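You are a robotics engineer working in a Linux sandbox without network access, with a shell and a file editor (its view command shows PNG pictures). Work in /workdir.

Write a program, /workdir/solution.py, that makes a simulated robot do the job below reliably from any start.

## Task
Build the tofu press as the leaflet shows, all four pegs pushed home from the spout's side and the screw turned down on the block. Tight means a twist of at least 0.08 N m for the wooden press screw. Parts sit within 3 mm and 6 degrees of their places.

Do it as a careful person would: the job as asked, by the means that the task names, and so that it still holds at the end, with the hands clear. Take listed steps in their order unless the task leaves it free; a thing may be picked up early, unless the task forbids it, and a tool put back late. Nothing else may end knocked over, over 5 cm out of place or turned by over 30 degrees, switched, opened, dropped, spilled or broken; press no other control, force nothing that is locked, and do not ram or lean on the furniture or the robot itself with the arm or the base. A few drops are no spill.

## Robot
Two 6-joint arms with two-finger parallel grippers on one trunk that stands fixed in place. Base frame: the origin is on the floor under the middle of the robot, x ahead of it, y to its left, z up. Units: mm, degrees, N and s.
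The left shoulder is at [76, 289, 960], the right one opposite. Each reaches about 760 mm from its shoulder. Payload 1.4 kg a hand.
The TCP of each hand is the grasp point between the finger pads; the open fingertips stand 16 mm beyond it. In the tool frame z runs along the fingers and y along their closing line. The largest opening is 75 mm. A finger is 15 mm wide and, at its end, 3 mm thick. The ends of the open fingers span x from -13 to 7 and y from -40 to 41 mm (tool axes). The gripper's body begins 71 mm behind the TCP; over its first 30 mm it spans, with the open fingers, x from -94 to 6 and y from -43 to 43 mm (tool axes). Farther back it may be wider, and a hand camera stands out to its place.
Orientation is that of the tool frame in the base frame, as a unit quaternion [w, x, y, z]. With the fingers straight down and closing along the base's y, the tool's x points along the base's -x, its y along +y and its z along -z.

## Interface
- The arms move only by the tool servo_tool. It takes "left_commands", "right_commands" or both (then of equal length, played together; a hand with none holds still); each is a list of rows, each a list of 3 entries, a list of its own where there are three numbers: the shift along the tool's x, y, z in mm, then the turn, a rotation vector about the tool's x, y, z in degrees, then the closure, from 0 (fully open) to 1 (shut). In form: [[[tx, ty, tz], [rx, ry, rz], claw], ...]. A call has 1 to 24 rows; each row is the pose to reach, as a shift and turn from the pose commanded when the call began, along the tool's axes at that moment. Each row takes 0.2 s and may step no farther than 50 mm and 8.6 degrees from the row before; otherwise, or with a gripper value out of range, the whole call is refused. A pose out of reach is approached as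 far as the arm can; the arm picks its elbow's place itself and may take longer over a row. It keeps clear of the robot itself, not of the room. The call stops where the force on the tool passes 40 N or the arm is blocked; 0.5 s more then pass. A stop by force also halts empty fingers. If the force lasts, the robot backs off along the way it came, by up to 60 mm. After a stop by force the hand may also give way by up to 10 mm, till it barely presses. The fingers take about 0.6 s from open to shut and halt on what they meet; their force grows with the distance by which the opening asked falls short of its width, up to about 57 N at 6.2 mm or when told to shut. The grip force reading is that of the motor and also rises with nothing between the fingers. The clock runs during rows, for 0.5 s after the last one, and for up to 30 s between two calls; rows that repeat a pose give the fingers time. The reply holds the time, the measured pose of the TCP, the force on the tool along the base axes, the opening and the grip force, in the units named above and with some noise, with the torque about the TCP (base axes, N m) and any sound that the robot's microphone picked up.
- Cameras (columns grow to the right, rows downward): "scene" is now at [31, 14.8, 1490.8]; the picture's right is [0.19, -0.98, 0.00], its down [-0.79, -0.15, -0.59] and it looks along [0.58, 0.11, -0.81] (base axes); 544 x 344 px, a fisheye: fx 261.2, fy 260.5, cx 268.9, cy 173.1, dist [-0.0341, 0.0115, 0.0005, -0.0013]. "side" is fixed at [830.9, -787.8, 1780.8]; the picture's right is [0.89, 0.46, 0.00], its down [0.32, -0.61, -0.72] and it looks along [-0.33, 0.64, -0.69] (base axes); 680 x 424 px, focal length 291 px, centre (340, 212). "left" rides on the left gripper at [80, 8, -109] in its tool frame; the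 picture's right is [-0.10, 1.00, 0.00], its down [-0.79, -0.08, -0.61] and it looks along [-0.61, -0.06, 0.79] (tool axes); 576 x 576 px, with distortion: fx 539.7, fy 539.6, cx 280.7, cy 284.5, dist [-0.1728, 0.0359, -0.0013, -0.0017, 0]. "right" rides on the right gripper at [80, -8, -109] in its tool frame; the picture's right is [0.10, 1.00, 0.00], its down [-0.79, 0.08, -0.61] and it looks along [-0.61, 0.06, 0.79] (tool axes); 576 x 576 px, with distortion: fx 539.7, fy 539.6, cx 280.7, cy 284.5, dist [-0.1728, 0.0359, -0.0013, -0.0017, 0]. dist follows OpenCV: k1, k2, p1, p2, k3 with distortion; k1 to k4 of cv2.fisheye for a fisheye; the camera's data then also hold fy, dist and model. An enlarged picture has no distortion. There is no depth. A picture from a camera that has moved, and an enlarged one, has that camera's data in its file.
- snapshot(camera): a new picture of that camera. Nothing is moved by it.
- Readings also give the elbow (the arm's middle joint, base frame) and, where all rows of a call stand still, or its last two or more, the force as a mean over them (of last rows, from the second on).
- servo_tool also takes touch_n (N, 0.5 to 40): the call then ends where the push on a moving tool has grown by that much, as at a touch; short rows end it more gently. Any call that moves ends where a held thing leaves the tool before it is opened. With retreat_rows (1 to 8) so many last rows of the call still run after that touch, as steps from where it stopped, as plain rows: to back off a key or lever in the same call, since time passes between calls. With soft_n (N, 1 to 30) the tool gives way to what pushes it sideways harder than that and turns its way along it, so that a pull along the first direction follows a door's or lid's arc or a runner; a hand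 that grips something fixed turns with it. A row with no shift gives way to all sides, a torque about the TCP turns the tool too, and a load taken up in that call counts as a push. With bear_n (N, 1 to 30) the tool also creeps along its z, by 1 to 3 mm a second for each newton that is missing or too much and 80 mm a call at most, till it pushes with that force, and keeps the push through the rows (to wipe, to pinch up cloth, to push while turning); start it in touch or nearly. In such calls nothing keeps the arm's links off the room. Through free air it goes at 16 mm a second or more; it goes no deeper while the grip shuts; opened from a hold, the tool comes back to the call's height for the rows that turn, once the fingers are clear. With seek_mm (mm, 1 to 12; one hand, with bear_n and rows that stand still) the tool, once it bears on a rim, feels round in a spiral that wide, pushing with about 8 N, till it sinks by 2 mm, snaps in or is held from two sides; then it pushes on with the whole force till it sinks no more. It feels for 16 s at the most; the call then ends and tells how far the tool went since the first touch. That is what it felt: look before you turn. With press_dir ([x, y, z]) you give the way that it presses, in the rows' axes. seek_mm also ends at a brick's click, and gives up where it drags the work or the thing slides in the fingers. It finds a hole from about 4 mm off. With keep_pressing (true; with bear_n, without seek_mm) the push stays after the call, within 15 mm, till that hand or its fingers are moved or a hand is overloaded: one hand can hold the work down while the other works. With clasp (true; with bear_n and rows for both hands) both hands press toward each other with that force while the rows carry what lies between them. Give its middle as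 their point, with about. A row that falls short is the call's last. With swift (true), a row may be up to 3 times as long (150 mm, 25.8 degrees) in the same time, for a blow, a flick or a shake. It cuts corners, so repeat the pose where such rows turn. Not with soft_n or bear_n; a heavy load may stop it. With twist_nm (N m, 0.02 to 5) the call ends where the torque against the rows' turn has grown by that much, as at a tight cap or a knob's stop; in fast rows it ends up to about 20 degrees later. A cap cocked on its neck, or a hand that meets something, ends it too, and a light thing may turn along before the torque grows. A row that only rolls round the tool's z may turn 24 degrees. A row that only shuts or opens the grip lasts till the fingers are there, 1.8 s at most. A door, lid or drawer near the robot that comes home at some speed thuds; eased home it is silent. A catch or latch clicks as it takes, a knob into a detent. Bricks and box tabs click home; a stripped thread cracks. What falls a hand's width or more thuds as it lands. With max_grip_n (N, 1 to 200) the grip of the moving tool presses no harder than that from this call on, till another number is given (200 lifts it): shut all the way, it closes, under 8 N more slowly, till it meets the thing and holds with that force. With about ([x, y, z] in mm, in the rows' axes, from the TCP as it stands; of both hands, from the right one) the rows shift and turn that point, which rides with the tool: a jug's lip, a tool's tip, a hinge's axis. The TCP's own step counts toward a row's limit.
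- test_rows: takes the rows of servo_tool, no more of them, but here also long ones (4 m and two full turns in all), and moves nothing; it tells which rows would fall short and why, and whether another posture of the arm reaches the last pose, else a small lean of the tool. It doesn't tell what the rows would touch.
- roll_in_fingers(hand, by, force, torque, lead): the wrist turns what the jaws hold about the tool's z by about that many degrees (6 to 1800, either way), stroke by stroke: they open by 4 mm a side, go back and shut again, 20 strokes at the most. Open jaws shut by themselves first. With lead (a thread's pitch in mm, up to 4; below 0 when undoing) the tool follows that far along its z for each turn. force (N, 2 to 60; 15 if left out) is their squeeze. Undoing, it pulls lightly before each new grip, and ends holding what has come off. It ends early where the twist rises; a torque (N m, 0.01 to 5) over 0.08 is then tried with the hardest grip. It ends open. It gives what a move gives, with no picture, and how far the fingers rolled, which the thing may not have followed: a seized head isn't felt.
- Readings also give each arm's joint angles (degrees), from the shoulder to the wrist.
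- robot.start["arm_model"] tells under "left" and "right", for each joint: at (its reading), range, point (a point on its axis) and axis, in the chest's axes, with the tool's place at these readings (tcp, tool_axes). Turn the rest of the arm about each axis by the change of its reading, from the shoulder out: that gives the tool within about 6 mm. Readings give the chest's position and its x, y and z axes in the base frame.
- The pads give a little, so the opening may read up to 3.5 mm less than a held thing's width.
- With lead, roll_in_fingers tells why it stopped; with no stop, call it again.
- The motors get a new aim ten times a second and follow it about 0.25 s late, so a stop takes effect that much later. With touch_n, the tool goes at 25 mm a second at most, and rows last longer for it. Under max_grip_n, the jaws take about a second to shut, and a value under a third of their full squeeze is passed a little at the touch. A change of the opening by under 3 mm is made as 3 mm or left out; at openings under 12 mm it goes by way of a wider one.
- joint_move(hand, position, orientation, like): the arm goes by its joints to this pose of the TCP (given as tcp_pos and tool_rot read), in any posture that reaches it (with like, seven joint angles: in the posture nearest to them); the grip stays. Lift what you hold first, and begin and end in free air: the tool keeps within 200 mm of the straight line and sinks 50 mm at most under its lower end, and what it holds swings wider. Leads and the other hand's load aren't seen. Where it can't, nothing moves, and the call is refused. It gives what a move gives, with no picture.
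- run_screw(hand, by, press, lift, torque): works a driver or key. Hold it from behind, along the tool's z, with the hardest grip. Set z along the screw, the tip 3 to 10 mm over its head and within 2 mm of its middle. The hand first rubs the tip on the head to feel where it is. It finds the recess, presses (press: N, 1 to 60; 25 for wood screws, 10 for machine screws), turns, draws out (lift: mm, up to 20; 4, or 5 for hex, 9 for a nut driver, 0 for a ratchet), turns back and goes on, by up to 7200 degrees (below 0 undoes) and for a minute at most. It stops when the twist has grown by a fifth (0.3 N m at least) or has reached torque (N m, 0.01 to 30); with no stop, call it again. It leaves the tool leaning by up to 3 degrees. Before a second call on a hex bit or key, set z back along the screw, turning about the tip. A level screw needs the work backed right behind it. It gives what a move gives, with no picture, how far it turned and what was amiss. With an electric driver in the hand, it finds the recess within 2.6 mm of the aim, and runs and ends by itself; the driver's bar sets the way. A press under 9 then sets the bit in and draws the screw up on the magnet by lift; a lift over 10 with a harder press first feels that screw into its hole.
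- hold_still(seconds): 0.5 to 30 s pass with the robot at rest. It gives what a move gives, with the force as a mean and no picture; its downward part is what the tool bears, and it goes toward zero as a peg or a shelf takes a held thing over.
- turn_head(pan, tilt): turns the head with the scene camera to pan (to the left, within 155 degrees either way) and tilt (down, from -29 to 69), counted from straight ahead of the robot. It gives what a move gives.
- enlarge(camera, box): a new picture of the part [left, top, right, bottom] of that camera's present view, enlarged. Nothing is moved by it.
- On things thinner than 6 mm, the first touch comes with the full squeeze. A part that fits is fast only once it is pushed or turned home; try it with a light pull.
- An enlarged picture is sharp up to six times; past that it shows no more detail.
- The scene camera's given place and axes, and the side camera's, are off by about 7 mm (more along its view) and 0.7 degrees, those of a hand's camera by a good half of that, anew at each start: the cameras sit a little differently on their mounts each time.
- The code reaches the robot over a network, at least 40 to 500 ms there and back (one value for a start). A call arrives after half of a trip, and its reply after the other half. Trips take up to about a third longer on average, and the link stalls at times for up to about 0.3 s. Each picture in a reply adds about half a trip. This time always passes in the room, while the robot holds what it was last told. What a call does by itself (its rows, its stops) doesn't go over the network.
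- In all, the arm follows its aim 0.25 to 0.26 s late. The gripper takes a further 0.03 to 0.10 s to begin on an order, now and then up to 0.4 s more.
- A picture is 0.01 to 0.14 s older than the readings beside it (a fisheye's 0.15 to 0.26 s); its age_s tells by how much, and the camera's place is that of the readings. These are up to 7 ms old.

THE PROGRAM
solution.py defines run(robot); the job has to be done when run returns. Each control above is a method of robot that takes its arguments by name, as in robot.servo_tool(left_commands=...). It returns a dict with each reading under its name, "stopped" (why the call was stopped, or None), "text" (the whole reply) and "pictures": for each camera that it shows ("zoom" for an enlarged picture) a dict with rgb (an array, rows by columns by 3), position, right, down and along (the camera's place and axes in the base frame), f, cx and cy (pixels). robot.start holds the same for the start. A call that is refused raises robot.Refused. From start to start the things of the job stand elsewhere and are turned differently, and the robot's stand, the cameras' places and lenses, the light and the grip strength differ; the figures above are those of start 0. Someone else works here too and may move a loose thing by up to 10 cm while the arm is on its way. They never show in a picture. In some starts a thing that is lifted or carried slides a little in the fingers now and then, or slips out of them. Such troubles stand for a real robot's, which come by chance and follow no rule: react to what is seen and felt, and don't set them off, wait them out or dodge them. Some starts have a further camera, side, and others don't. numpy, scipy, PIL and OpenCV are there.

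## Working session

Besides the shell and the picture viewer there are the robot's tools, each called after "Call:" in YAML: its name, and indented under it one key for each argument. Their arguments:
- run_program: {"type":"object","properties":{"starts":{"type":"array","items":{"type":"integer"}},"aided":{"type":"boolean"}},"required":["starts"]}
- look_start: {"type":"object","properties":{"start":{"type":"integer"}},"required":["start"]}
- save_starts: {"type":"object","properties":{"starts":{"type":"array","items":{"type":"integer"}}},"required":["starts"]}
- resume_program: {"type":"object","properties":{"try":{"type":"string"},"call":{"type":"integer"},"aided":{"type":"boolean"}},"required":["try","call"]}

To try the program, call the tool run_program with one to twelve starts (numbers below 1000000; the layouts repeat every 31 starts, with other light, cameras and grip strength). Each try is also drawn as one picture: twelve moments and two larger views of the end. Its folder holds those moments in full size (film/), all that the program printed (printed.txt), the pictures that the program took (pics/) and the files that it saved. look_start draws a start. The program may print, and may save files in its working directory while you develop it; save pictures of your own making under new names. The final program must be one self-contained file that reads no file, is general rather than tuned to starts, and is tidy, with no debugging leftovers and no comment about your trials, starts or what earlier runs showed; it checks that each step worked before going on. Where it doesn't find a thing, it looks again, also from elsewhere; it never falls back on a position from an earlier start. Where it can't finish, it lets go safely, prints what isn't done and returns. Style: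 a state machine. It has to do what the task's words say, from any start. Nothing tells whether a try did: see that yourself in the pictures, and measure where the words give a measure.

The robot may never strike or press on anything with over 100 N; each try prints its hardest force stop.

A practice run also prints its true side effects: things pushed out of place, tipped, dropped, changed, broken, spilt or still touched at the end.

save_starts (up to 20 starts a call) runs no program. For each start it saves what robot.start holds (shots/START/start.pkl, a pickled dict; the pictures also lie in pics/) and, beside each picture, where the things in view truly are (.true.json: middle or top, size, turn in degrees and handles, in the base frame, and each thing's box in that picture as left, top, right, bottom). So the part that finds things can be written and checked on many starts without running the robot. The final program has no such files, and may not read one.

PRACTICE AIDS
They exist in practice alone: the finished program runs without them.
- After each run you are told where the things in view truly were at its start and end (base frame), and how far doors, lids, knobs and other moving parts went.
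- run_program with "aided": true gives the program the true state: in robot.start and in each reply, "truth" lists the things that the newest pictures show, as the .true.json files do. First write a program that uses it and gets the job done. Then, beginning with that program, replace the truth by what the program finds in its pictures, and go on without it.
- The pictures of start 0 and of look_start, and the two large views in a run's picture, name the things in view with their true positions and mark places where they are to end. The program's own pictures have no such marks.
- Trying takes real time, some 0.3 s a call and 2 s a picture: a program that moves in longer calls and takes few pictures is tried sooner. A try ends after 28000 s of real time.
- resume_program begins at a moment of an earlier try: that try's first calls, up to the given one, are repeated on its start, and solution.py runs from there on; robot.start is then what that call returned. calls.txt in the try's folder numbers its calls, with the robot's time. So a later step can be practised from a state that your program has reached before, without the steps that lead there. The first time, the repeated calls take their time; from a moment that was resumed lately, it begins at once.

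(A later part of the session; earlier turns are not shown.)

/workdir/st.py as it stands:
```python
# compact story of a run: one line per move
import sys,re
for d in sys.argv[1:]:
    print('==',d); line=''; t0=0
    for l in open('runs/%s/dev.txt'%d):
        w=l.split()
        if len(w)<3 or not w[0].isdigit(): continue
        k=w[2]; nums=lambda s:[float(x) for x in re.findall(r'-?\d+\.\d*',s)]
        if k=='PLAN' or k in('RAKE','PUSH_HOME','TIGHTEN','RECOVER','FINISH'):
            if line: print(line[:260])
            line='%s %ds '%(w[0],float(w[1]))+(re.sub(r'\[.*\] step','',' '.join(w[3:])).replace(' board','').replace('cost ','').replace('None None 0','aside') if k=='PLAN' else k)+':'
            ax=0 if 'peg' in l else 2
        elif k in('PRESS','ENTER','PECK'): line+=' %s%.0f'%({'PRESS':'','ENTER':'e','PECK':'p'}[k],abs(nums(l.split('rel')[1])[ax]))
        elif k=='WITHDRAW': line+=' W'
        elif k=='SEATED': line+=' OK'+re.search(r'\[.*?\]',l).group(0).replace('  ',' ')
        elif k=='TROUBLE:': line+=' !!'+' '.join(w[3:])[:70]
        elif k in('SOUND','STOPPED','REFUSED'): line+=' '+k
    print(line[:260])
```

Call:
run_program:
  starts: [157,172,175,176,177,178,179,180,181,182,183,184]

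```text
start 157: the program ran to its end; ended at 2087 s after 1016 calls; force stops 0; side effects: none; picture: runs/029_start157/film.png
truly, at the start (base frame, mm): tofu press base middle [502.0, -85.0, 771.0], turned -93.0 degrees; long side board middle [620.0, 225.0, 781.0], turned -90.0 degrees; long side board middle [565.0, 225.0, 781.0], turned -90.0 degrees; short end board middle [510.0, 270.0, 777.0], turned -90.0 degrees; short end board middle [455.0, 270.0, 777.0], turned -90.0 degrees; slatted drain grate middle [351.0, -366.0, 755.0], turned -91.0 degrees; press lid middle [454.0, -368.0, 776.0], turned -91.0 degrees; round pressure block middle [337.0, -8.0, 753.0], turned -81.0 degrees; press upright middle [599.0, -372.0, 757.0], turned -1.0 degrees; press upright middle [537.0, -371.0, 757.0], turned -1.0 degrees; cross beam middle [462.0, -500.0, 758.0], turned -1.0 degrees; locking peg middle [375.0, 327.0, 755.0], turned -90.0 degrees; locking peg middle [375.0, 283.0, 755.0], turned -90.0 degrees; locking peg middle [375.0, 239.0, 755.0], turned -90.0 degrees; locking peg middle [375.0, 195.0, 755.0], turned -90.0 degrees; wooden press screw middle [334.0, -161.0, 749.0], turned -80.0 degrees
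truly, at the end (base frame, mm): tofu press base middle [450.0, -82.0, 771.0], turned -91.0 degrees; long side board middle [415.0, -82.0, 795.0], turned -91.0 degrees; long side board middle [507.0, -84.0, 795.0], turned -91.0 degrees; short end board middle [463.0, -11.0, 799.0], turned -1.0 degrees; short end board middle [459.0, -155.0, 799.0], turned -1.0 degrees; slatted drain grate middle [460.0, -83.0, 777.0], turned 89.0 degrees; press lid middle [461.0, -85.0, 814.0], turned -91.0 degrees; round pressure block middle [461.0, -85.0, 848.0], turned 169.0 degrees; press upright middle [458.0, -207.0, 840.0], turned 89.0 degrees; press upright middle [464.0, 42.0, 840.0], turned 89.0 degrees; cross beam middle [462.0, -82.0, 881.0], turned 89.0 degrees; locking peg middle [458.0, 42.0, 785.0], turned -91.0 degrees; locking peg middle [453.0, -207.0, 896.0], turned -92.0 degrees; locking peg middle [458.0, 42.0, 896.0], turned -91.0 degrees; locking peg middle [453.0, -208.0, 785.0], turned -91.0 degrees; wooden press screw middle [462.0, -82.0, 894.0], turned 69.0 degrees
fit: the end board is not where it was expected
fetch: the right arm was stopped: stopped in row 6 (right hand): the held thing left the tool; the commanded pose is now the measured one
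The press is built and its screw is tight.
steps 15 troubles 2 calls 1016 clock 2085.5 cpu 184

start 172: the program ran to its end; ended at 2063 s after 1176 calls; force stops 0; side effects: none; picture: runs/029_start172/film.png
truly, at the start (base frame, mm): tofu press base middle [566.0, -43.0, 771.0], turned -88.0 degrees; long side board middle [656.0, 281.0, 781.0], turned -89.0 degrees; long side board middle [601.0, 280.0, 781.0], turned -89.0 degrees; short end board middle [545.0, 324.0, 777.0], turned -89.0 degrees; short end board middle [490.0, 323.0, 777.0], turned -89.0 degrees; slatted drain grate middle [422.0, -315.0, 755.0], turned -90.0 degrees; press lid middle [525.0, -315.0, 776.0], turned -90.0 degrees; round pressure block middle [517.0, 196.0, 760.0], turned -89.0 degrees; press upright middle [670.0, -317.0, 757.0], turned 0.0 degrees; press upright middle [608.0, -317.0, 757.0], turned 0.0 degrees; cross beam middle [535.0, -447.0, 758.0], turned 0.0 degrees; locking peg middle [409.0, 379.0, 755.0], turned -89.0 degrees; locking peg middle [410.0, 335.0, 755.0], turned -89.0 degrees; locking peg middle [411.0, 291.0, 755.0], turned -89.0 degrees; locking peg middle [411.0, 247.0, 755.0], turned -89.0 degrees; wooden press screw middle [385.0, -102.0, 749.0], turned 94.0 degrees
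truly, at the end (base frame, mm): tofu press base middle [466.0, -54.0, 771.0], turned -90.0 degrees; long side board middle [432.0, -53.0, 795.0], turned 90.0 degrees; long side board middle [524.0, -54.0, 795.0], turned -91.0 degrees; short end board middle [478.0, 18.0, 799.0], turned 0.0 degrees; short end board middle [476.0, -125.0, 799.0], turned 180.0 degrees; slatted drain grate middle [478.0, -52.0, 777.0], turned -90.0 degrees; press lid middle [477.0, -54.0, 814.0], turned -91.0 degrees; round pressure block middle [478.0, -54.0, 848.0], turned -96.0 degrees; press upright middle [477.0, -179.0, 840.0], turned 90.0 degrees; press upright middle [478.0, 71.0, 840.0], turned 90.0 degrees; cross beam middle [478.0, -53.0, 881.0], turned 90.0 degrees; locking peg middle [471.0, -179.0, 785.0], turned -89.0 degrees; locking peg middle [473.0, 71.0, 785.0], turned -90.0 degrees; locking peg middle [471.0, -178.0, 896.0], turned -91.0 degrees; locking peg middle [473.0, 72.0, 896.0], turned -90.0 degrees; wooden press screw middle [478.0, -53.0, 894.0], turned 130.0 degrees
fit: the left arm was stopped: stopped in row 24 (left hand): the held thing left the tool; the commanded pose is now the measured one
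plan: the long board is out of reach
fetch: the right arm was stopped: stopped in row 6 (right hand): the held thing left the tool; the commanded pose is now the measured one
fit: the left arm was stopped: stopped in row 4 (left hand): the held thing left the tool; the commanded pose is now the measured one
The press is built and its screw is tight.
steps 15 troubles 4 calls 1176 clock 2061.7 cpu 249

start 175: the program ran to its end; ended at 1765 s after 1122 calls; force stops 0; side effects: none; picture: runs/029_start175/film.png
truly, at the start (base frame, mm): tofu press base middle [517.0, 9.0, 771.0], turned -93.0 degrees; long side board middle [620.0, 325.0, 781.0], turned -90.0 degrees; long side board middle [565.0, 325.0, 781.0], turned -90.0 degrees; short end board middle [510.0, 370.0, 777.0], turned -90.0 degrees; short end board middle [455.0, 370.0, 777.0], turned -90.0 degrees; slatted drain grate middle [365.0, -289.0, 755.0], turned -88.0 degrees; press lid middle [468.0, -285.0, 776.0], turned -88.0 degrees; round pressure block middle [480.0, 242.0, 760.0], turned -90.0 degrees; press upright middle [613.0, -282.0, 757.0], turned 2.0 degrees; press upright middle [551.0, -284.0, 757.0], turned 2.0 degrees; cross beam middle [483.0, -417.0, 758.0], turned 2.0 degrees; locking peg middle [375.0, 427.0, 755.0], turned -90.0 degrees; locking peg middle [375.0, 383.0, 755.0], turned -90.0 degrees; locking peg middle [375.0, 339.0, 755.0], turned -90.0 degrees; locking peg middle [375.0, 295.0, 755.0], turned -90.0 degrees; wooden press screw middle [428.0, 525.0, 749.0], turned 147.0 degrees
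truly, at the end (base frame, mm): tofu press base middle [447.0, 21.0, 771.0], turned -88.0 degrees; long side board middle [412.0, 19.0, 795.0], turned -88.0 degrees; long side board middle [505.0, 22.0, 795.0], turned 92.0 degrees; short end board middle [456.0, 92.0, 799.0], turned 2.0 degrees; short end board middle [460.0, -51.0, 799.0], turned -178.0 degrees; slatted drain grate middle [458.0, 22.0, 777.0], turned -88.0 degrees; press lid middle [459.0, 22.0, 814.0], turned 91.0 degrees; round pressure block middle [459.0, 21.0, 848.0], turned -118.0 degrees; press upright middle [462.0, -104.0, 840.0], turned 92.0 degrees; press upright middle [454.0, 146.0, 840.0], turned 92.0 degrees; cross beam middle [459.0, 21.0, 881.0], turned 92.0 degrees; locking peg middle [456.0, -104.0, 785.0], turned -89.0 degrees; locking peg middle [449.0, 146.0, 785.0], turned -88.0 degrees; locking peg middle [457.0, -104.0, 896.0], turned -88.0 degrees; locking peg middle [449.0, 146.0, 896.0], turned -88.0 degrees; wooden press screw middle [459.0, 21.0, 894.0], turned 93.0 degrees
fit: the end board does not go in
fit: the grate is not where it was expected
The press is built and its screw is tight.
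steps 15 troubles 2 calls 1122 clock 1764.0 cpu 166

start 176: the program ran to its end; ended at 1735 s after 1038 calls; force stops 0; side effects: none; picture: runs/029_start176/film.png
truly, at the start (base frame, mm): tofu press base middle [559.0, -37.0, 771.0], turned -86.0 degrees; long side board middle [659.0, 294.0, 781.0], turned -87.0 degrees; long side board middle [604.0, 292.0, 781.0], turned -87.0 degrees; short end board middle [547.0, 334.0, 777.0], turned -87.0 degrees; short end board middle [492.0, 331.0, 777.0], turned -87.0 degrees; slatted drain grate middle [401.0, -356.0, 755.0], turned -84.0 degrees; press lid middle [503.0, -346.0, 776.0], turned -84.0 degrees; round pressure block middle [382.0, -121.0, 753.0], turned 86.0 degrees; press upright middle [648.0, -334.0, 757.0], turned 6.0 degrees; press upright middle [586.0, -340.0, 757.0], turned 6.0 degrees; cross beam middle [526.0, -477.0, 758.0], turned 6.0 degrees; locking peg middle [410.0, 385.0, 755.0], turned -87.0 degrees; locking peg middle [412.0, 341.0, 755.0], turned -87.0 degrees; locking peg middle [414.0, 297.0, 755.0], turned -87.0 degrees; locking peg middle [416.0, 253.0, 755.0], turned -87.0 degrees; wooden press screw middle [551.0, 192.0, 756.0], turned -99.0 degrees
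truly, at the end (base frame, mm): tofu press base middle [443.0, -68.0, 771.0], turned -88.0 degrees; long side board middle [408.0, -70.0, 795.0], turned -88.0 degrees; long side board middle [501.0, -66.0, 795.0], turned -88.0 degrees; short end board middle [451.0, 4.0, 799.0], turned -178.0 degrees; short end board middle [456.0, -138.0, 799.0], turned 2.0 degrees; slatted drain grate middle [454.0, -68.0, 777.0], turned -88.0 degrees; press lid middle [453.0, -68.0, 814.0], turned 92.0 degrees; round pressure block middle [454.0, -68.0, 848.0], turned 59.0 degrees; press upright middle [459.0, -192.0, 840.0], turned 92.0 degrees; press upright middle [450.0, 57.0, 840.0], turned 92.0 degrees; cross beam middle [455.0, -67.0, 881.0], turned 92.0 degrees; locking peg middle [453.0, -193.0, 785.0], turned -87.0 degrees; locking peg middle [444.0, 57.0, 785.0], turned -88.0 degrees; locking peg middle [453.0, -192.0, 896.0], turned -89.0 degrees; locking peg middle [444.0, 57.0, 896.0], turned -88.0 degrees; wooden press screw middle [455.0, -67.0, 894.0], turned 72.0 degrees
rake: the upright is not where it was expected
The press is built and its screw is tight.
steps 15 troubles 1 calls 1038 clock 1734.6 cpu 189

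start 177: the program ran to its end; ended at 1813 s after 1057 calls; force stops 0; side effects: none; picture: runs/029_start177/film.png
truly, at the start (base frame, mm): tofu press base middle [469.0, -90.0, 771.0], turned -90.0 degrees; long side board middle [555.0, 225.0, 781.0], turned -91.0 degrees; long side board middle [501.0, 226.0, 781.0], turned -91.0 degrees; short end board middle [446.0, 271.0, 777.0], turned -91.0 degrees; short end board middle [391.0, 272.0, 777.0], turned -91.0 degrees; slatted drain grate middle [304.0, -373.0, 755.0], turned -94.0 degrees; press lid middle [407.0, -379.0, 776.0], turned -94.0 degrees; round pressure block middle [414.0, 144.0, 760.0], turned -91.0 degrees; press upright middle [551.0, -391.0, 757.0], turned -4.0 degrees; press upright middle [489.0, -387.0, 757.0], turned -4.0 degrees; cross beam middle [408.0, -512.0, 758.0], turned -4.0 degrees; locking peg middle [312.0, 330.0, 755.0], turned -91.0 degrees; locking peg middle [311.0, 286.0, 755.0], turned -91.0 degrees; locking peg middle [311.0, 242.0, 755.0], turned -91.0 degrees; locking peg middle [310.0, 198.0, 755.0], turned -91.0 degrees; wooden press screw middle [313.0, -167.0, 749.0], turned -119.0 degrees
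truly, at the end (base frame, mm): tofu press base middle [469.0, -90.0, 771.0], turned -90.0 degrees; long side board middle [434.0, -91.0, 795.0], turned -90.0 degrees; long side board middle [526.0, -91.0, 795.0], turned -90.0 degrees; short end board middle [480.0, -20.0, 799.0], turned -1.0 degrees; short end board middle [479.0, -162.0, 799.0], turned -1.0 degrees; slatted drain grate middle [481.0, -89.0, 777.0], turned -91.0 degrees; press lid middle [479.0, -92.0, 814.0], turned -91.0 degrees; round pressure block middle [479.0, -92.0, 848.0], turned -61.0 degrees; press upright middle [479.0, -215.0, 840.0], turned 90.0 degrees; press upright middle [481.0, 35.0, 840.0], turned 90.0 degrees; cross beam middle [480.0, -89.0, 881.0], turned 90.0 degrees; locking peg middle [475.0, 35.0, 785.0], turned -91.0 degrees; locking peg middle [475.0, 35.0, 896.0], turned -91.0 degrees; locking peg middle [473.0, -215.0, 896.0], turned -90.0 degrees; locking peg middle [473.0, -215.0, 785.0], turned -90.0 degrees; wooden press screw middle [480.0, -89.0, 894.0], turned 129.0 degrees
The press is built and its screw is tight.
steps 15 troubles 0 calls 1057 clock 1812.0 cpu 186

start 178: the program ran to its end; ended at 1644 s after 1002 calls; force stops 0; side effects: none; picture: runs/029_start178/film.png
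truly, at the start (base frame, mm): tofu press base middle [531.0, -92.0, 771.0], turned -94.0 degrees; long side board middle [620.0, 225.0, 781.0], turned -90.0 degrees; long side board middle [565.0, 225.0, 781.0], turned -90.0 degrees; short end board middle [510.0, 270.0, 777.0], turned -90.0 degrees; short end board middle [455.0, 270.0, 777.0], turned -90.0 degrees; slatted drain grate middle [365.0, -368.0, 755.0], turned -89.0 degrees; press lid middle [468.0, -366.0, 776.0], turned -89.0 degrees; round pressure block middle [535.0, 479.0, 753.0], turned -111.0 degrees; press upright middle [613.0, -366.0, 757.0], turned 1.0 degrees; press upright middle [551.0, -367.0, 757.0], turned 1.0 degrees; cross beam middle [480.0, -498.0, 758.0], turned 1.0 degrees; locking peg middle [375.0, 327.0, 755.0], turned -90.0 degrees; locking peg middle [375.0, 283.0, 755.0], turned -90.0 degrees; locking peg middle [375.0, 239.0, 755.0], turned -90.0 degrees; locking peg middle [375.0, 195.0, 755.0], turned -90.0 degrees; wooden press screw middle [330.0, -35.0, 749.0], turned 103.0 degrees
truly, at the end (base frame, mm): tofu press base middle [454.0, -83.0, 771.0], turned -90.0 degrees; long side board middle [419.0, -84.0, 795.0], turned -90.0 degrees; long side board middle [512.0, -83.0, 795.0], turned -90.0 degrees; short end board middle [466.0, -154.0, 799.0], turned 1.0 degrees; short end board middle [465.0, -12.0, 799.0], turned 1.0 degrees; slatted drain grate middle [467.0, -81.0, 777.0], turned -89.0 degrees; press lid middle [467.0, -82.0, 814.0], turned 90.0 degrees; round pressure block middle [466.0, -81.0, 848.0], turned 80.0 degrees; press upright middle [466.0, -208.0, 840.0], turned 90.0 degrees; press upright middle [464.0, 42.0, 840.0], turned 90.0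 degrees; cross beam middle [466.0, -83.0, 881.0], turned 90.0 degrees; locking peg middle [458.0, 42.0, 785.0], turned -89.0 degrees; locking peg middle [458.0, 42.0, 896.0], turned -90.0 degrees; locking peg middle [460.0, -208.0, 896.0], turned -90.0 degrees; locking peg middle [460.0, -207.0, 785.0], turned -90.0 degrees; wooden press screw middle [466.0, -83.0, 894.0], turned 50.0 degrees
fetch: the right hand has met something on its way to the peg
The press is built and its screw is tight.
steps 15 troubles 1 calls 1002 clock 1643.1 cpu 166

start 179: the program ran to its end; ended at 1998 s after 1080 calls; force stops 0; side effects: none; picture: runs/029_start179/film.png
truly, at the start (base frame, mm): tofu press base middle [580.0, -49.0, 771.0], turned -88.0 degrees; long side board middle [659.0, 273.0, 781.0], turned -95.0 degrees; long side board middle [604.0, 278.0, 781.0], turned -95.0 degrees; short end board middle [553.0, 327.0, 777.0], turned -95.0 degrees; short end board middle [498.0, 332.0, 777.0], turned -95.0 degrees; slatted drain grate middle [404.0, -127.0, 748.0], turned -109.0 degrees; press lid middle [512.0, -319.0, 776.0], turned -92.0 degrees; round pressure block middle [393.0, 21.0, 753.0], turned -166.0 degrees; press upright middle [657.0, -327.0, 757.0], turned -2.0 degrees; press upright middle [595.0, -325.0, 757.0], turned -2.0 degrees; cross beam middle [516.0, -451.0, 758.0], turned -2.0 degrees; locking peg middle [423.0, 395.0, 755.0], turned -95.0 degrees; locking peg middle [419.0, 351.0, 755.0], turned -95.0 degrees; locking peg middle [416.0, 308.0, 755.0], turned -95.0 degrees; locking peg middle [412.0, 264.0, 755.0], turned -95.0 degrees; wooden press screw middle [370.0, 210.0, 779.0], turned 78.0 degrees
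truly, at the end (base frame, mm): tofu press base middle [465.0, -47.0, 771.0], turned -93.0 degrees; long side board middle [430.0, -45.0, 795.0], turned -93.0 degrees; long side board middle [522.0, -50.0, 795.0], turned -93.0 degrees; short end board middle [479.0, 24.0, 799.0], turned 177.0 degrees; short end board middle [472.0, -119.0, 799.0], turned 177.0 degrees; slatted drain grate middle [476.0, -49.0, 777.0], turned -93.0 degrees; press lid middle [476.0, -48.0, 814.0], turned -93.0 degrees; round pressure block middle [476.0, -48.0, 848.0], turned 61.0 degrees; press upright middle [470.0, -172.0, 840.0], turned 87.0 degrees; press upright middle [483.0, 78.0, 840.0], turned 87.0 degrees; cross beam middle [477.0, -47.0, 881.0], turned 87.0 degrees; locking peg middle [464.0, -171.0, 785.0], turned -93.0 degrees; locking peg middle [477.0, 78.0, 785.0], turned -93.0 degrees; locking peg middle [464.0, -171.0, 896.0], turned -94.0 degrees; locking peg middle [477.0, 78.0, 896.0], turned -93.0 degrees; wooden press screw middle [477.0, -47.0, 894.0], turned 26.0 degrees
fetch: the grate is not where it was expected
The press is built and its screw is tight.
steps 15 troubles 1 calls 1080 clock 1996.1 cpu 183

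start 180: the program ran to its end; ended at 1792 s after 1038 calls; force stops 0; side effects: none; picture: runs/029_start180/film.png
truly, at the start (base frame, mm): tofu press base middle [465.0, -98.0, 771.0], turned -88.0 degrees; long side board middle [570.0, 225.0, 781.0], turned -90.0 degrees; long side board middle [515.0, 225.0, 781.0], turned -90.0 degrees; short end board middle [460.0, 270.0, 777.0], turned -90.0 degrees; short end board middle [405.0, 270.0, 777.0], turned -90.0 degrees; slatted drain grate middle [303.0, -368.0, 755.0], turned -91.0 degrees; press lid middle [406.0, -371.0, 776.0], turned -91.0 degrees; round pressure block middle [430.0, 142.0, 760.0], turned -90.0 degrees; press upright middle [551.0, -376.0, 757.0], turned -1.0 degrees; press upright middle [489.0, -374.0, 757.0], turned -1.0 degrees; cross beam middle [413.0, -503.0, 758.0], turned -1.0 degrees; locking peg middle [325.0, 327.0, 755.0], turned -90.0 degrees; locking peg middle [325.0, 283.0, 755.0], turned -90.0 degrees; locking peg middle [325.0, 239.0, 755.0], turned -90.0 degrees; locking peg middle [325.0, 195.0, 755.0], turned -90.0 degrees; wooden press screw middle [520.0, 451.0, 749.0], turned 164.0 degrees
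truly, at the end (base frame, mm): tofu press base middle [463.0, -98.0, 771.0], turned -89.0 degrees; long side board middle [428.0, -99.0, 795.0], turned -89.0 degrees; long side board middle [520.0, -96.0, 795.0], turned -89.0 degrees; short end board middle [472.0, -26.0, 799.0], turned 2.0 degrees; short end board middle [475.0, -169.0, 799.0], turned -178.0 degrees; slatted drain grate middle [474.0, -97.0, 777.0], turned -89.0 degrees; press lid middle [474.0, -97.0, 814.0], turned 91.0 degrees; round pressure block middle [474.0, -97.0, 848.0], turned -78.0 degrees; press upright middle [476.0, -223.0, 840.0], turned 91.0 degrees; press upright middle [472.0, 27.0, 840.0], turned 91.0 degrees; cross beam middle [475.0, -97.0, 881.0], turned 91.0 degrees; locking peg middle [466.0, 27.0, 896.0], turned -89.0 degrees; locking peg middle [471.0, -223.0, 896.0], turned -89.0 degrees; locking peg middle [466.0, 28.0, 785.0], turned -89.0 degrees; locking peg middle [471.0, -222.0, 785.0], turned -89.0 degrees; wooden press screw middle [475.0, -97.0, 894.0], turned 73.0 degrees
The press is built and its screw is tight.
steps 15 troubles 0 calls 1038 clock 1791.4 cpu 176

start 181: the program ran to its end; ended at 1782 s after 1099 calls; force stops 0; side effects: none; picture: runs/029_start181/film.png
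truly, at the start (base frame, mm): tofu press base middle [478.0, -38.0, 771.0], turned -94.0 degrees; long side board middle [570.0, 275.0, 781.0], turned -90.0 degrees; long side board middle [515.0, 275.0, 781.0], turned -90.0 degrees; short end board middle [460.0, 320.0, 777.0], turned -90.0 degrees; short end board middle [405.0, 320.0, 777.0], turned -90.0 degrees; slatted drain grate middle [302.0, -336.0, 755.0], turned -87.0 degrees; press lid middle [405.0, -331.0, 776.0], turned -87.0 degrees; round pressure block middle [299.0, 119.0, 753.0], turned 105.0 degrees; press upright middle [550.0, -327.0, 757.0], turned 3.0 degrees; press upright middle [488.0, -329.0, 757.0], turned 3.0 degrees; cross beam middle [421.0, -463.0, 758.0], turned 3.0 degrees; locking peg middle [325.0, 377.0, 755.0], turned -90.0 degrees; locking peg middle [325.0, 333.0, 755.0], turned -90.0 degrees; locking peg middle [325.0, 289.0, 755.0], turned -90.0 degrees; locking peg middle [325.0, 245.0, 755.0], turned -90.0 degrees; wooden press screw middle [290.0, 7.0, 749.0], turned 77.0 degrees
truly, at the end (base frame, mm): tofu press base middle [464.0, -51.0, 771.0], turned -87.0 degrees; long side board middle [521.0, -48.0, 795.0], turned -87.0 degrees; long side board middle [429.0, -53.0, 795.0], turned -87.0 degrees; short end board middle [478.0, -122.0, 799.0], turned 3.0 degrees; short end board middle [471.0, 21.0, 799.0], turned 3.0 degrees; slatted drain grate middle [475.0, -49.0, 777.0], turned 92.0 degrees; press lid middle [475.0, -50.0, 814.0], turned -87.0 degrees; round pressure block middle [475.0, -50.0, 848.0], turned 139.0 degrees; press upright middle [480.0, -175.0, 840.0], turned 93.0 degrees; press upright middle [469.0, 75.0, 840.0], turned 93.0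 degrees; cross beam middle [475.0, -49.0, 881.0], turned 93.0 degrees; locking peg middle [475.0, -176.0, 785.0], turned -87.0 degrees; locking peg middle [463.0, 75.0, 785.0], turned -88.0 degrees; locking peg middle [464.0, 75.0, 896.0], turned -88.0 degrees; locking peg middle [475.0, -174.0, 896.0], turned -88.0 degrees; wooden press screw middle [475.0, -49.0, 894.0], turned 53.0 degrees
fit: the base is not where it was expected
put_down: something lies where the long board was to be laid
The press is built and its screw is tight.
steps 15 troubles 2 calls 1099 clock 1780.7 cpu 206

start 182: the program ran to its end; ended at 1717 s after 988 calls; force stops 0; side effects: none; picture: runs/029_start182/film.png
truly, at the start (base frame, mm): tofu press base middle [563.0, -32.0, 771.0], turned -88.0 degrees; long side board middle [670.0, 275.0, 781.0], turned -90.0 degrees; long side board middle [615.0, 275.0, 781.0], turned -90.0 degrees; short end board middle [560.0, 320.0, 777.0], turned -90.0 degrees; short end board middle [505.0, 320.0, 777.0], turned -90.0 degrees; slatted drain grate middle [403.0, -342.0, 755.0], turned -89.0 degrees; press lid middle [506.0, -340.0, 776.0], turned -89.0 degrees; round pressure block middle [517.0, 174.0, 760.0], turned 20.0 degrees; press upright middle [651.0, -341.0, 757.0], turned 1.0 degrees; press upright middle [589.0, -341.0, 757.0], turned 1.0 degrees; cross beam middle [517.0, -472.0, 758.0], turned 1.0 degrees; locking peg middle [425.0, 377.0, 755.0], turned -90.0 degrees; locking peg middle [425.0, 333.0, 755.0], turned -90.0 degrees; locking peg middle [425.0, 289.0, 755.0], turned -90.0 degrees; locking peg middle [425.0, 245.0, 755.0], turned -90.0 degrees; wooden press screw middle [353.0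, 346.0, 772.0], turned -100.0 degrees
truly, at the end (base frame, mm): tofu press base middle [454.0, -60.0, 771.0], turned -91.0 degrees; long side board middle [420.0, -61.0, 795.0], turned -91.0 degrees; long side board middle [512.0, -62.0, 795.0], turned -91.0 degrees; short end board middle [466.0, 10.0, 799.0], turned 179.0 degrees; short end board middle [465.0, -132.0, 799.0], turned 179.0 degrees; slatted drain grate middle [465.0, -61.0, 777.0], turned -91.0 degrees; press lid middle [467.0, -62.0, 814.0], turned -91.0 degrees; round pressure block middle [468.0, -62.0, 848.0], turned 39.0 degrees; press upright middle [464.0, -185.0, 840.0], turned 89.0 degrees; press upright middle [467.0, 65.0, 840.0], turned 89.0 degrees; cross beam middle [466.0, -59.0, 881.0], turned 89.0 degrees; locking peg middle [461.0, 64.0, 785.0], turned -90.0 degrees; locking peg middle [458.0, -185.0, 896.0], turned -91.0 degrees; locking peg middle [461.0, 65.0, 896.0], turned -91.0 degrees; locking peg middle [458.0, -185.0, 785.0], turned -91.0 degrees; wooden press screw middle [466.0, -59.0, 894.0], turned 106.0 degrees
fit: the upright is not where it was expected
fit: the right arm was stopped: stopped in row 9 (right hand): the held thing left the tool; the commanded pose is now the measured one
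The press is built and its screw is tight.
steps 15 troubles 2 calls 988 clock 1715.8 cpu 181

start 183: the program ran to its end; ended at 1327 s after 832 calls; force stops 0; side effects: none; picture: runs/029_start183/film.png
truly, at the start (base frame, mm): tofu press base middle [517.0, -52.0, 771.0], turned -89.0 degrees; long side board middle [620.0, 275.0, 781.0], turned -90.0 degrees; long side board middle [565.0, 275.0, 781.0], turned -90.0 degrees; short end board middle [510.0, 320.0, 777.0], turned -90.0 degrees; short end board middle [455.0, 320.0, 777.0], turned -90.0 degrees; slatted drain grate middle [365.0, -335.0, 755.0], turned -89.0 degrees; press lid middle [468.0, -333.0, 776.0], turned -89.0 degrees; round pressure block middle [351.0, 35.0, 753.0], turned -70.0 degrees; press upright middle [613.0, -332.0, 757.0], turned 1.0 degrees; press upright middle [551.0, -333.0, 757.0], turned 1.0 degrees; cross beam middle [480.0, -465.0, 758.0], turned 1.0 degrees; locking peg middle [375.0, 377.0, 755.0], turned -90.0 degrees; locking peg middle [375.0, 333.0, 755.0], turned -90.0 degrees; locking peg middle [375.0, 289.0, 755.0], turned -90.0 degrees; locking peg middle [375.0, 245.0, 755.0], turned -90.0 degrees; wooden press screw middle [368.0, 446.0, 749.0], turned -120.0 degrees
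truly, at the end (base frame, mm): tofu press base middle [444.0, -58.0, 771.0], turned -91.0 degrees; long side board middle [409.0, -58.0, 795.0], turned -91.0 degrees; long side board middle [502.0, -59.0, 795.0], turned -91.0 degrees; short end board middle [456.0, 13.0, 799.0], turned -1.0 degrees; short end board middle [454.0, -130.0, 799.0], turned 179.0 degrees; slatted drain grate middle [457.0, -59.0, 777.0], turned 89.0 degrees; press lid middle [455.0, -60.0, 814.0], turned -90.0 degrees; round pressure block middle [455.0, -60.0, 848.0], turned 158.0 degrees; press upright middle [454.0, -183.0, 840.0], turned 90.0 degrees; press upright middle [456.0, 67.0, 840.0], turned 89.0 degrees; cross beam middle [456.0, -58.0, 881.0], turned 89.0 degrees; locking peg middle [447.0, -182.0, 897.0], turned -93.0 degrees; locking peg middle [372.0, 289.0, 754.0], turned 36.0 degrees; locking peg middle [451.0, 67.0, 785.0], turned -91.0 degrees; locking peg middle [447.0, -183.0, 785.0], turned -91.0 degrees; wooden press screw middle [403.0, 527.0, 749.0], turned -117.0 degrees
fit: the right arm was stopped: stopped in row 5 (right hand): the held thing left the tool; the commanded pose is now the measured one
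fit: the left arm was stopped: stopped in row 11 (left hand): the held thing left the tool; the commanded pose is now the measured one
rake: the peg is not where it was expected
rake: the peg is not where it was expected
rake: the peg is not where it was expected
rake: the peg is not where it was expected
fetch: the left hand has met something on its way to the peg
fetch: the peg is not where it was expected
rake: the peg is not where it was expected
fetch: the base is not where it was expected
plan: the peg is out of reach
fetch: the left hand has missed the peg
Not done: peg not fitted, screw not fitted, screw not tight
steps 13 troubles 12 calls 832 clock 1327.0 cpu 257

start 184: the program ran to its end; ended at 1882 s after 1023 calls; force stops 0; side effects: none; picture: runs/029_start184/film.png
truly, at the start (base frame, mm): tofu press base middle [596.0, 3.0, 771.0], turned -90.0 degrees; long side board middle [670.0, 325.0, 781.0], turned -90.0 degrees; long side board middle [615.0, 325.0, 781.0], turned -90.0 degrees; short end board middle [560.0, 370.0, 777.0], turned -90.0 degrees; short end board middle [505.0, 370.0, 777.0], turned -90.0 degrees; slatted drain grate middle [392.0, -285.0, 755.0], turned -89.0 degrees; press lid middle [495.0, -283.0, 776.0], turned -89.0 degrees; round pressure block middle [346.0, 283.0, 753.0], turned 23.0 degrees; press upright middle [640.0, -282.0, 757.0], turned 1.0 degrees; press upright middle [578.0, -283.0, 757.0], turned 1.0 degrees; cross beam middle [508.0, -415.0, 758.0], turned 1.0 degrees; locking peg middle [425.0, 427.0, 755.0], turned -90.0 degrees; locking peg middle [425.0, 383.0, 755.0], turned -90.0 degrees; locking peg middle [425.0, 339.0, 755.0], turned -90.0 degrees; locking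 peg middle [425.0, 295.0, 755.0], turned -90.0 degrees; wooden press screw middle [404.0, 37.0, 749.0], turned -88.0 degrees
truly, at the end (base frame, mm): tofu press base middle [463.0, -16.0, 771.0], turned -91.0 degrees; long side board middle [428.0, -16.0, 795.0], turned -91.0 degrees; long side board middle [520.0, -17.0, 795.0], turned -91.0 degrees; short end board middle [474.0, 55.0, 799.0], turned 179.0 degrees; short end board middle [472.0, -88.0, 799.0], turned 179.0 degrees; slatted drain grate middle [474.0, -16.0, 777.0], turned -91.0 degrees; press lid middle [473.0, -15.0, 814.0], turned -91.0 degrees; round pressure block middle [472.0, -15.0, 848.0], turned -28.0 degrees; press upright middle [472.0, -141.0, 840.0], turned 89.0 degrees; press upright middle [476.0, 108.0, 840.0], turned 89.0 degrees; cross beam middle [475.0, -16.0, 881.0], turned 89.0 degrees; locking peg middle [471.0, 109.0, 896.0], turned -91.0 degrees; locking peg middle [466.0, -141.0, 785.0], turned -91.0 degrees; locking peg middle [466.0, -140.0, 896.0], turned -91.0 degrees; locking peg middle [471.0, 108.0, 785.0], turned -91.0 degrees; wooden press screw middle [475.0, -16.0, 894.0], turned 90.0 degrees
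fit: the base is not where it was expected
fetch: the right arm was stopped: stopped in row 6 (right hand): the held thing left the tool; the commanded pose is now the measured one
The press is built and its screw is tight.
steps 15 troubles 2 calls 1023 clock 1880.9 cpu 156
```

```bash
cd /workdir; python st.py 029_start183 | cut -c1-190 | tail -36; grep -n "survey" runs/029_start183/dev.txt | cut -c1-200
```

```text
590 930s RAKE:
597 949s peg left 3.4 w16  13 (1, 1) 0: !!the left hand has met something on its way to the peg
602 960s RECOVER:
611 967s RAKE:
621 989s peg left 4.5 w16  13 (1, 1) 0: !!the peg is not where it was expected
624 993s RECOVER:
633 1001s RAKE:
642 1021s RAKE:
649 1032s RAKE:
658 1048s RAKE: !!the peg is not where it was expected
666 1065s RECOVER:
675 1073s RAKE:
682 1091s peg left 5.0 w16  13 (1, 1) 0:
684 1095s peg left 4.5 w16  13 (1, 1) 0:
686 1098s RAKE:
694 1110s peg left 5.7 w16  13 (1, 1) 0:
696 1113s RAKE:
704 1125s peg left 4.8 w16  13 (1, 1) 0:
707 1128s peg left 4.5 w16  13 (1, 1) 0:
709 1134s RAKE:
718 1146s peg left 5.6 w16  13 (1, 1) 0:
721 1152s RAKE:
730 1169s peg left 5.9 w16  13 (1, 1) 0:
732 1172s RAKE:
741 1186s peg left 5.5 w16  13 (1, 1) 0:
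743 1189s RAKE:
751 1201s peg left 4.7 w16  13 (1, 1) 0: !!the base is not where it was expected
754 1205s RECOVER:
763 1215s RAKE: !!the peg is out of reach
771 1235s RECOVER:
780 1242s RAKE:
789 1259s RECOVER:
798 1268s RAKE:
807 1285s RECOVER:
816 1294s RAKE:
824 1313s peg left 9.0 w16  13 (1, 1) 0: !!the left hand has missed the peg
4:   8    6.8   survey 14s missing [] moved []
238: 183  293.8   survey 3s missing [] moved []
550: 408  642.2   survey 4s missing [] moved []
698: 519  819.2   survey 3s missing [] moved [('left tray', array([-4.5, -0.2, -0. ])), ('right tray', array([-0.1, -4.3, -0. ])), ('peg', array([53.8, -2.4,  0. ]))]
719: 536  845.6   survey 2s missing [] moved [('peg', array([52.8, -5.3,  0. ]))]
741: 554  871.4   survey 3s missing [] moved [('peg', array([50.9, -3.8,  0. ]))]
774: 580  911.0   survey 5s missing [] moved [('peg', array([52.9,  0.9,  0. ]))]
814: 609  967.0   survey 7s missing [] moved [('left tray', array([12.5, 71. , -0.1])), ('screw', array([33.9, 79.8, -0.2]))]
844: 631 1001.6   survey 5s missing [] moved [('peg', array([ 51.1, -14. ,   0.1]))]
899: 673 1073.0   survey 4s missing [] moved [('left tray', array([-19.2, -22.9,   0. ])), ('peg', array([ 31.5, -25.7,   0. ]))]
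1045: 761 1215.6   survey 4s missing [] moved [('left tray', array([-10.6,  11.2,   0.2])), ('base', array([-30. ,  15.5,   0.3])), ('beam', array([-29.9,  15.4,   0.3])), ('grate', array([-30.1,  14.
1068: 778 1242.7   survey 3s missing [] moved [('base', array([-16.7,   2.8,   0.1])), ('beam', array([-16.8,   2.1,   0.1])), ('grate', array([-16.8,   2.4,   0.1])), ('upright', array([-20.2,   2.2,
1089: 796 1268.2   survey 3s missing [] moved [('peg', array([ 19.7, -28.8,   0.1]))]
1110: 814 1294.4   survey 3s missing [] moved [('peg', array([ 11.5, -12.4,  -0.2]))]
```

```bash
cd /workdir; for s in 157 172 175 181 182 184 176 178 179; do python st.py 029_start$s | grep -A3 '==\|!!' | grep -v "TIGHTEN\|PUSH_HOME\|^--" | cut -c1-170 | grep '==\|!!'; done; cat sh.py
```

```text
== 029_start157
122 280s end left 8.2 w12  2 (1, 1) 0: !!the end board is not where it was expected
235 501s grate right 3.6 w14  4 (-1, -1) 0: STOPPED !!the right arm was stopped: stopped in row 6 (right hand): the held thi
== 029_start172
78 157s long left 1.3 w17  1 (-1, -1) 0: STOPPED !!the left arm was stopped: stopped in row 24 (left hand): the held thin
90 180s RECOVER: !!the long board is out of reach
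267 513s grate right 3.7 w14  4 (-1, -1) 0: STOPPED !!the right arm was stopped: stopped in row 6 (right hand): the held thi
342 634s block left 1.3 w45  6 (1, 1) 0: STOPPED !!the left arm was stopped: stopped in row 4 (left hand): the held thing
== 029_start175
81 153s end left 0.9 w12  2 (1, 1) 0: e56 45 35 33 33 34 26 W !!the end board does not go in
191 320s grate right 4.9 w14  4 (-1, -1) 0: e53 45 27 5 0 8 9 6 1 !!the grate is not where it was expected W
== 029_start181
72 151s long left 1.3 w17  0 (1, 1) 0: !!the base is not where it was expected
85 170s RECOVER: !!something lies where the long board was to be laid
== 029_start182
241 416s upright right 3.7 w34  7 (1, -1) 0: !!the upright is not where it was expected
433 772s beam right 2.3 w42  11 (-1, 1) 0: STOPPED !!the right arm was stopped: stopped in row 9 (right hand): the held thi
== 029_start184
52 122s long left 1.3 w17  0 (1, -1) 0: !!the base is not where it was expected
433 800s beam right 3.0 w42  11 (-1, 1) 0: STOPPED !!the right arm was stopped: stopped in row 6 (right hand): the held thi
== 029_start176
293 485s RAKE: !!the upright is not where it was expected
== 029_start178
316 530s peg right 8.9 w16  9 (1, 1) 12: !!the right hand has met something on its way to the peg
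== 029_start179
39 93s grate right 6.7 w14  aside: !!the grate is not where it was expected
import sys,cv2,lg
d=sys.argv[1]; cols=int(sys.argv[2]); sc=float(sys.argv[3])
import glob
ims=[cv2.imread(sorted(glob.glob('runs/%s/ov/%04d*.jpg'%(d,int(n))))[0])[:,:,::-1] for n in sys.argv[4:]]
ims=[cv2.resize(i,None,fx=576/i.shape[0],fy=576/i.shape[0],interpolation=cv2.INTER_AREA) for i in ims]
lg.sheet(ims,cols,'m',sc)
```

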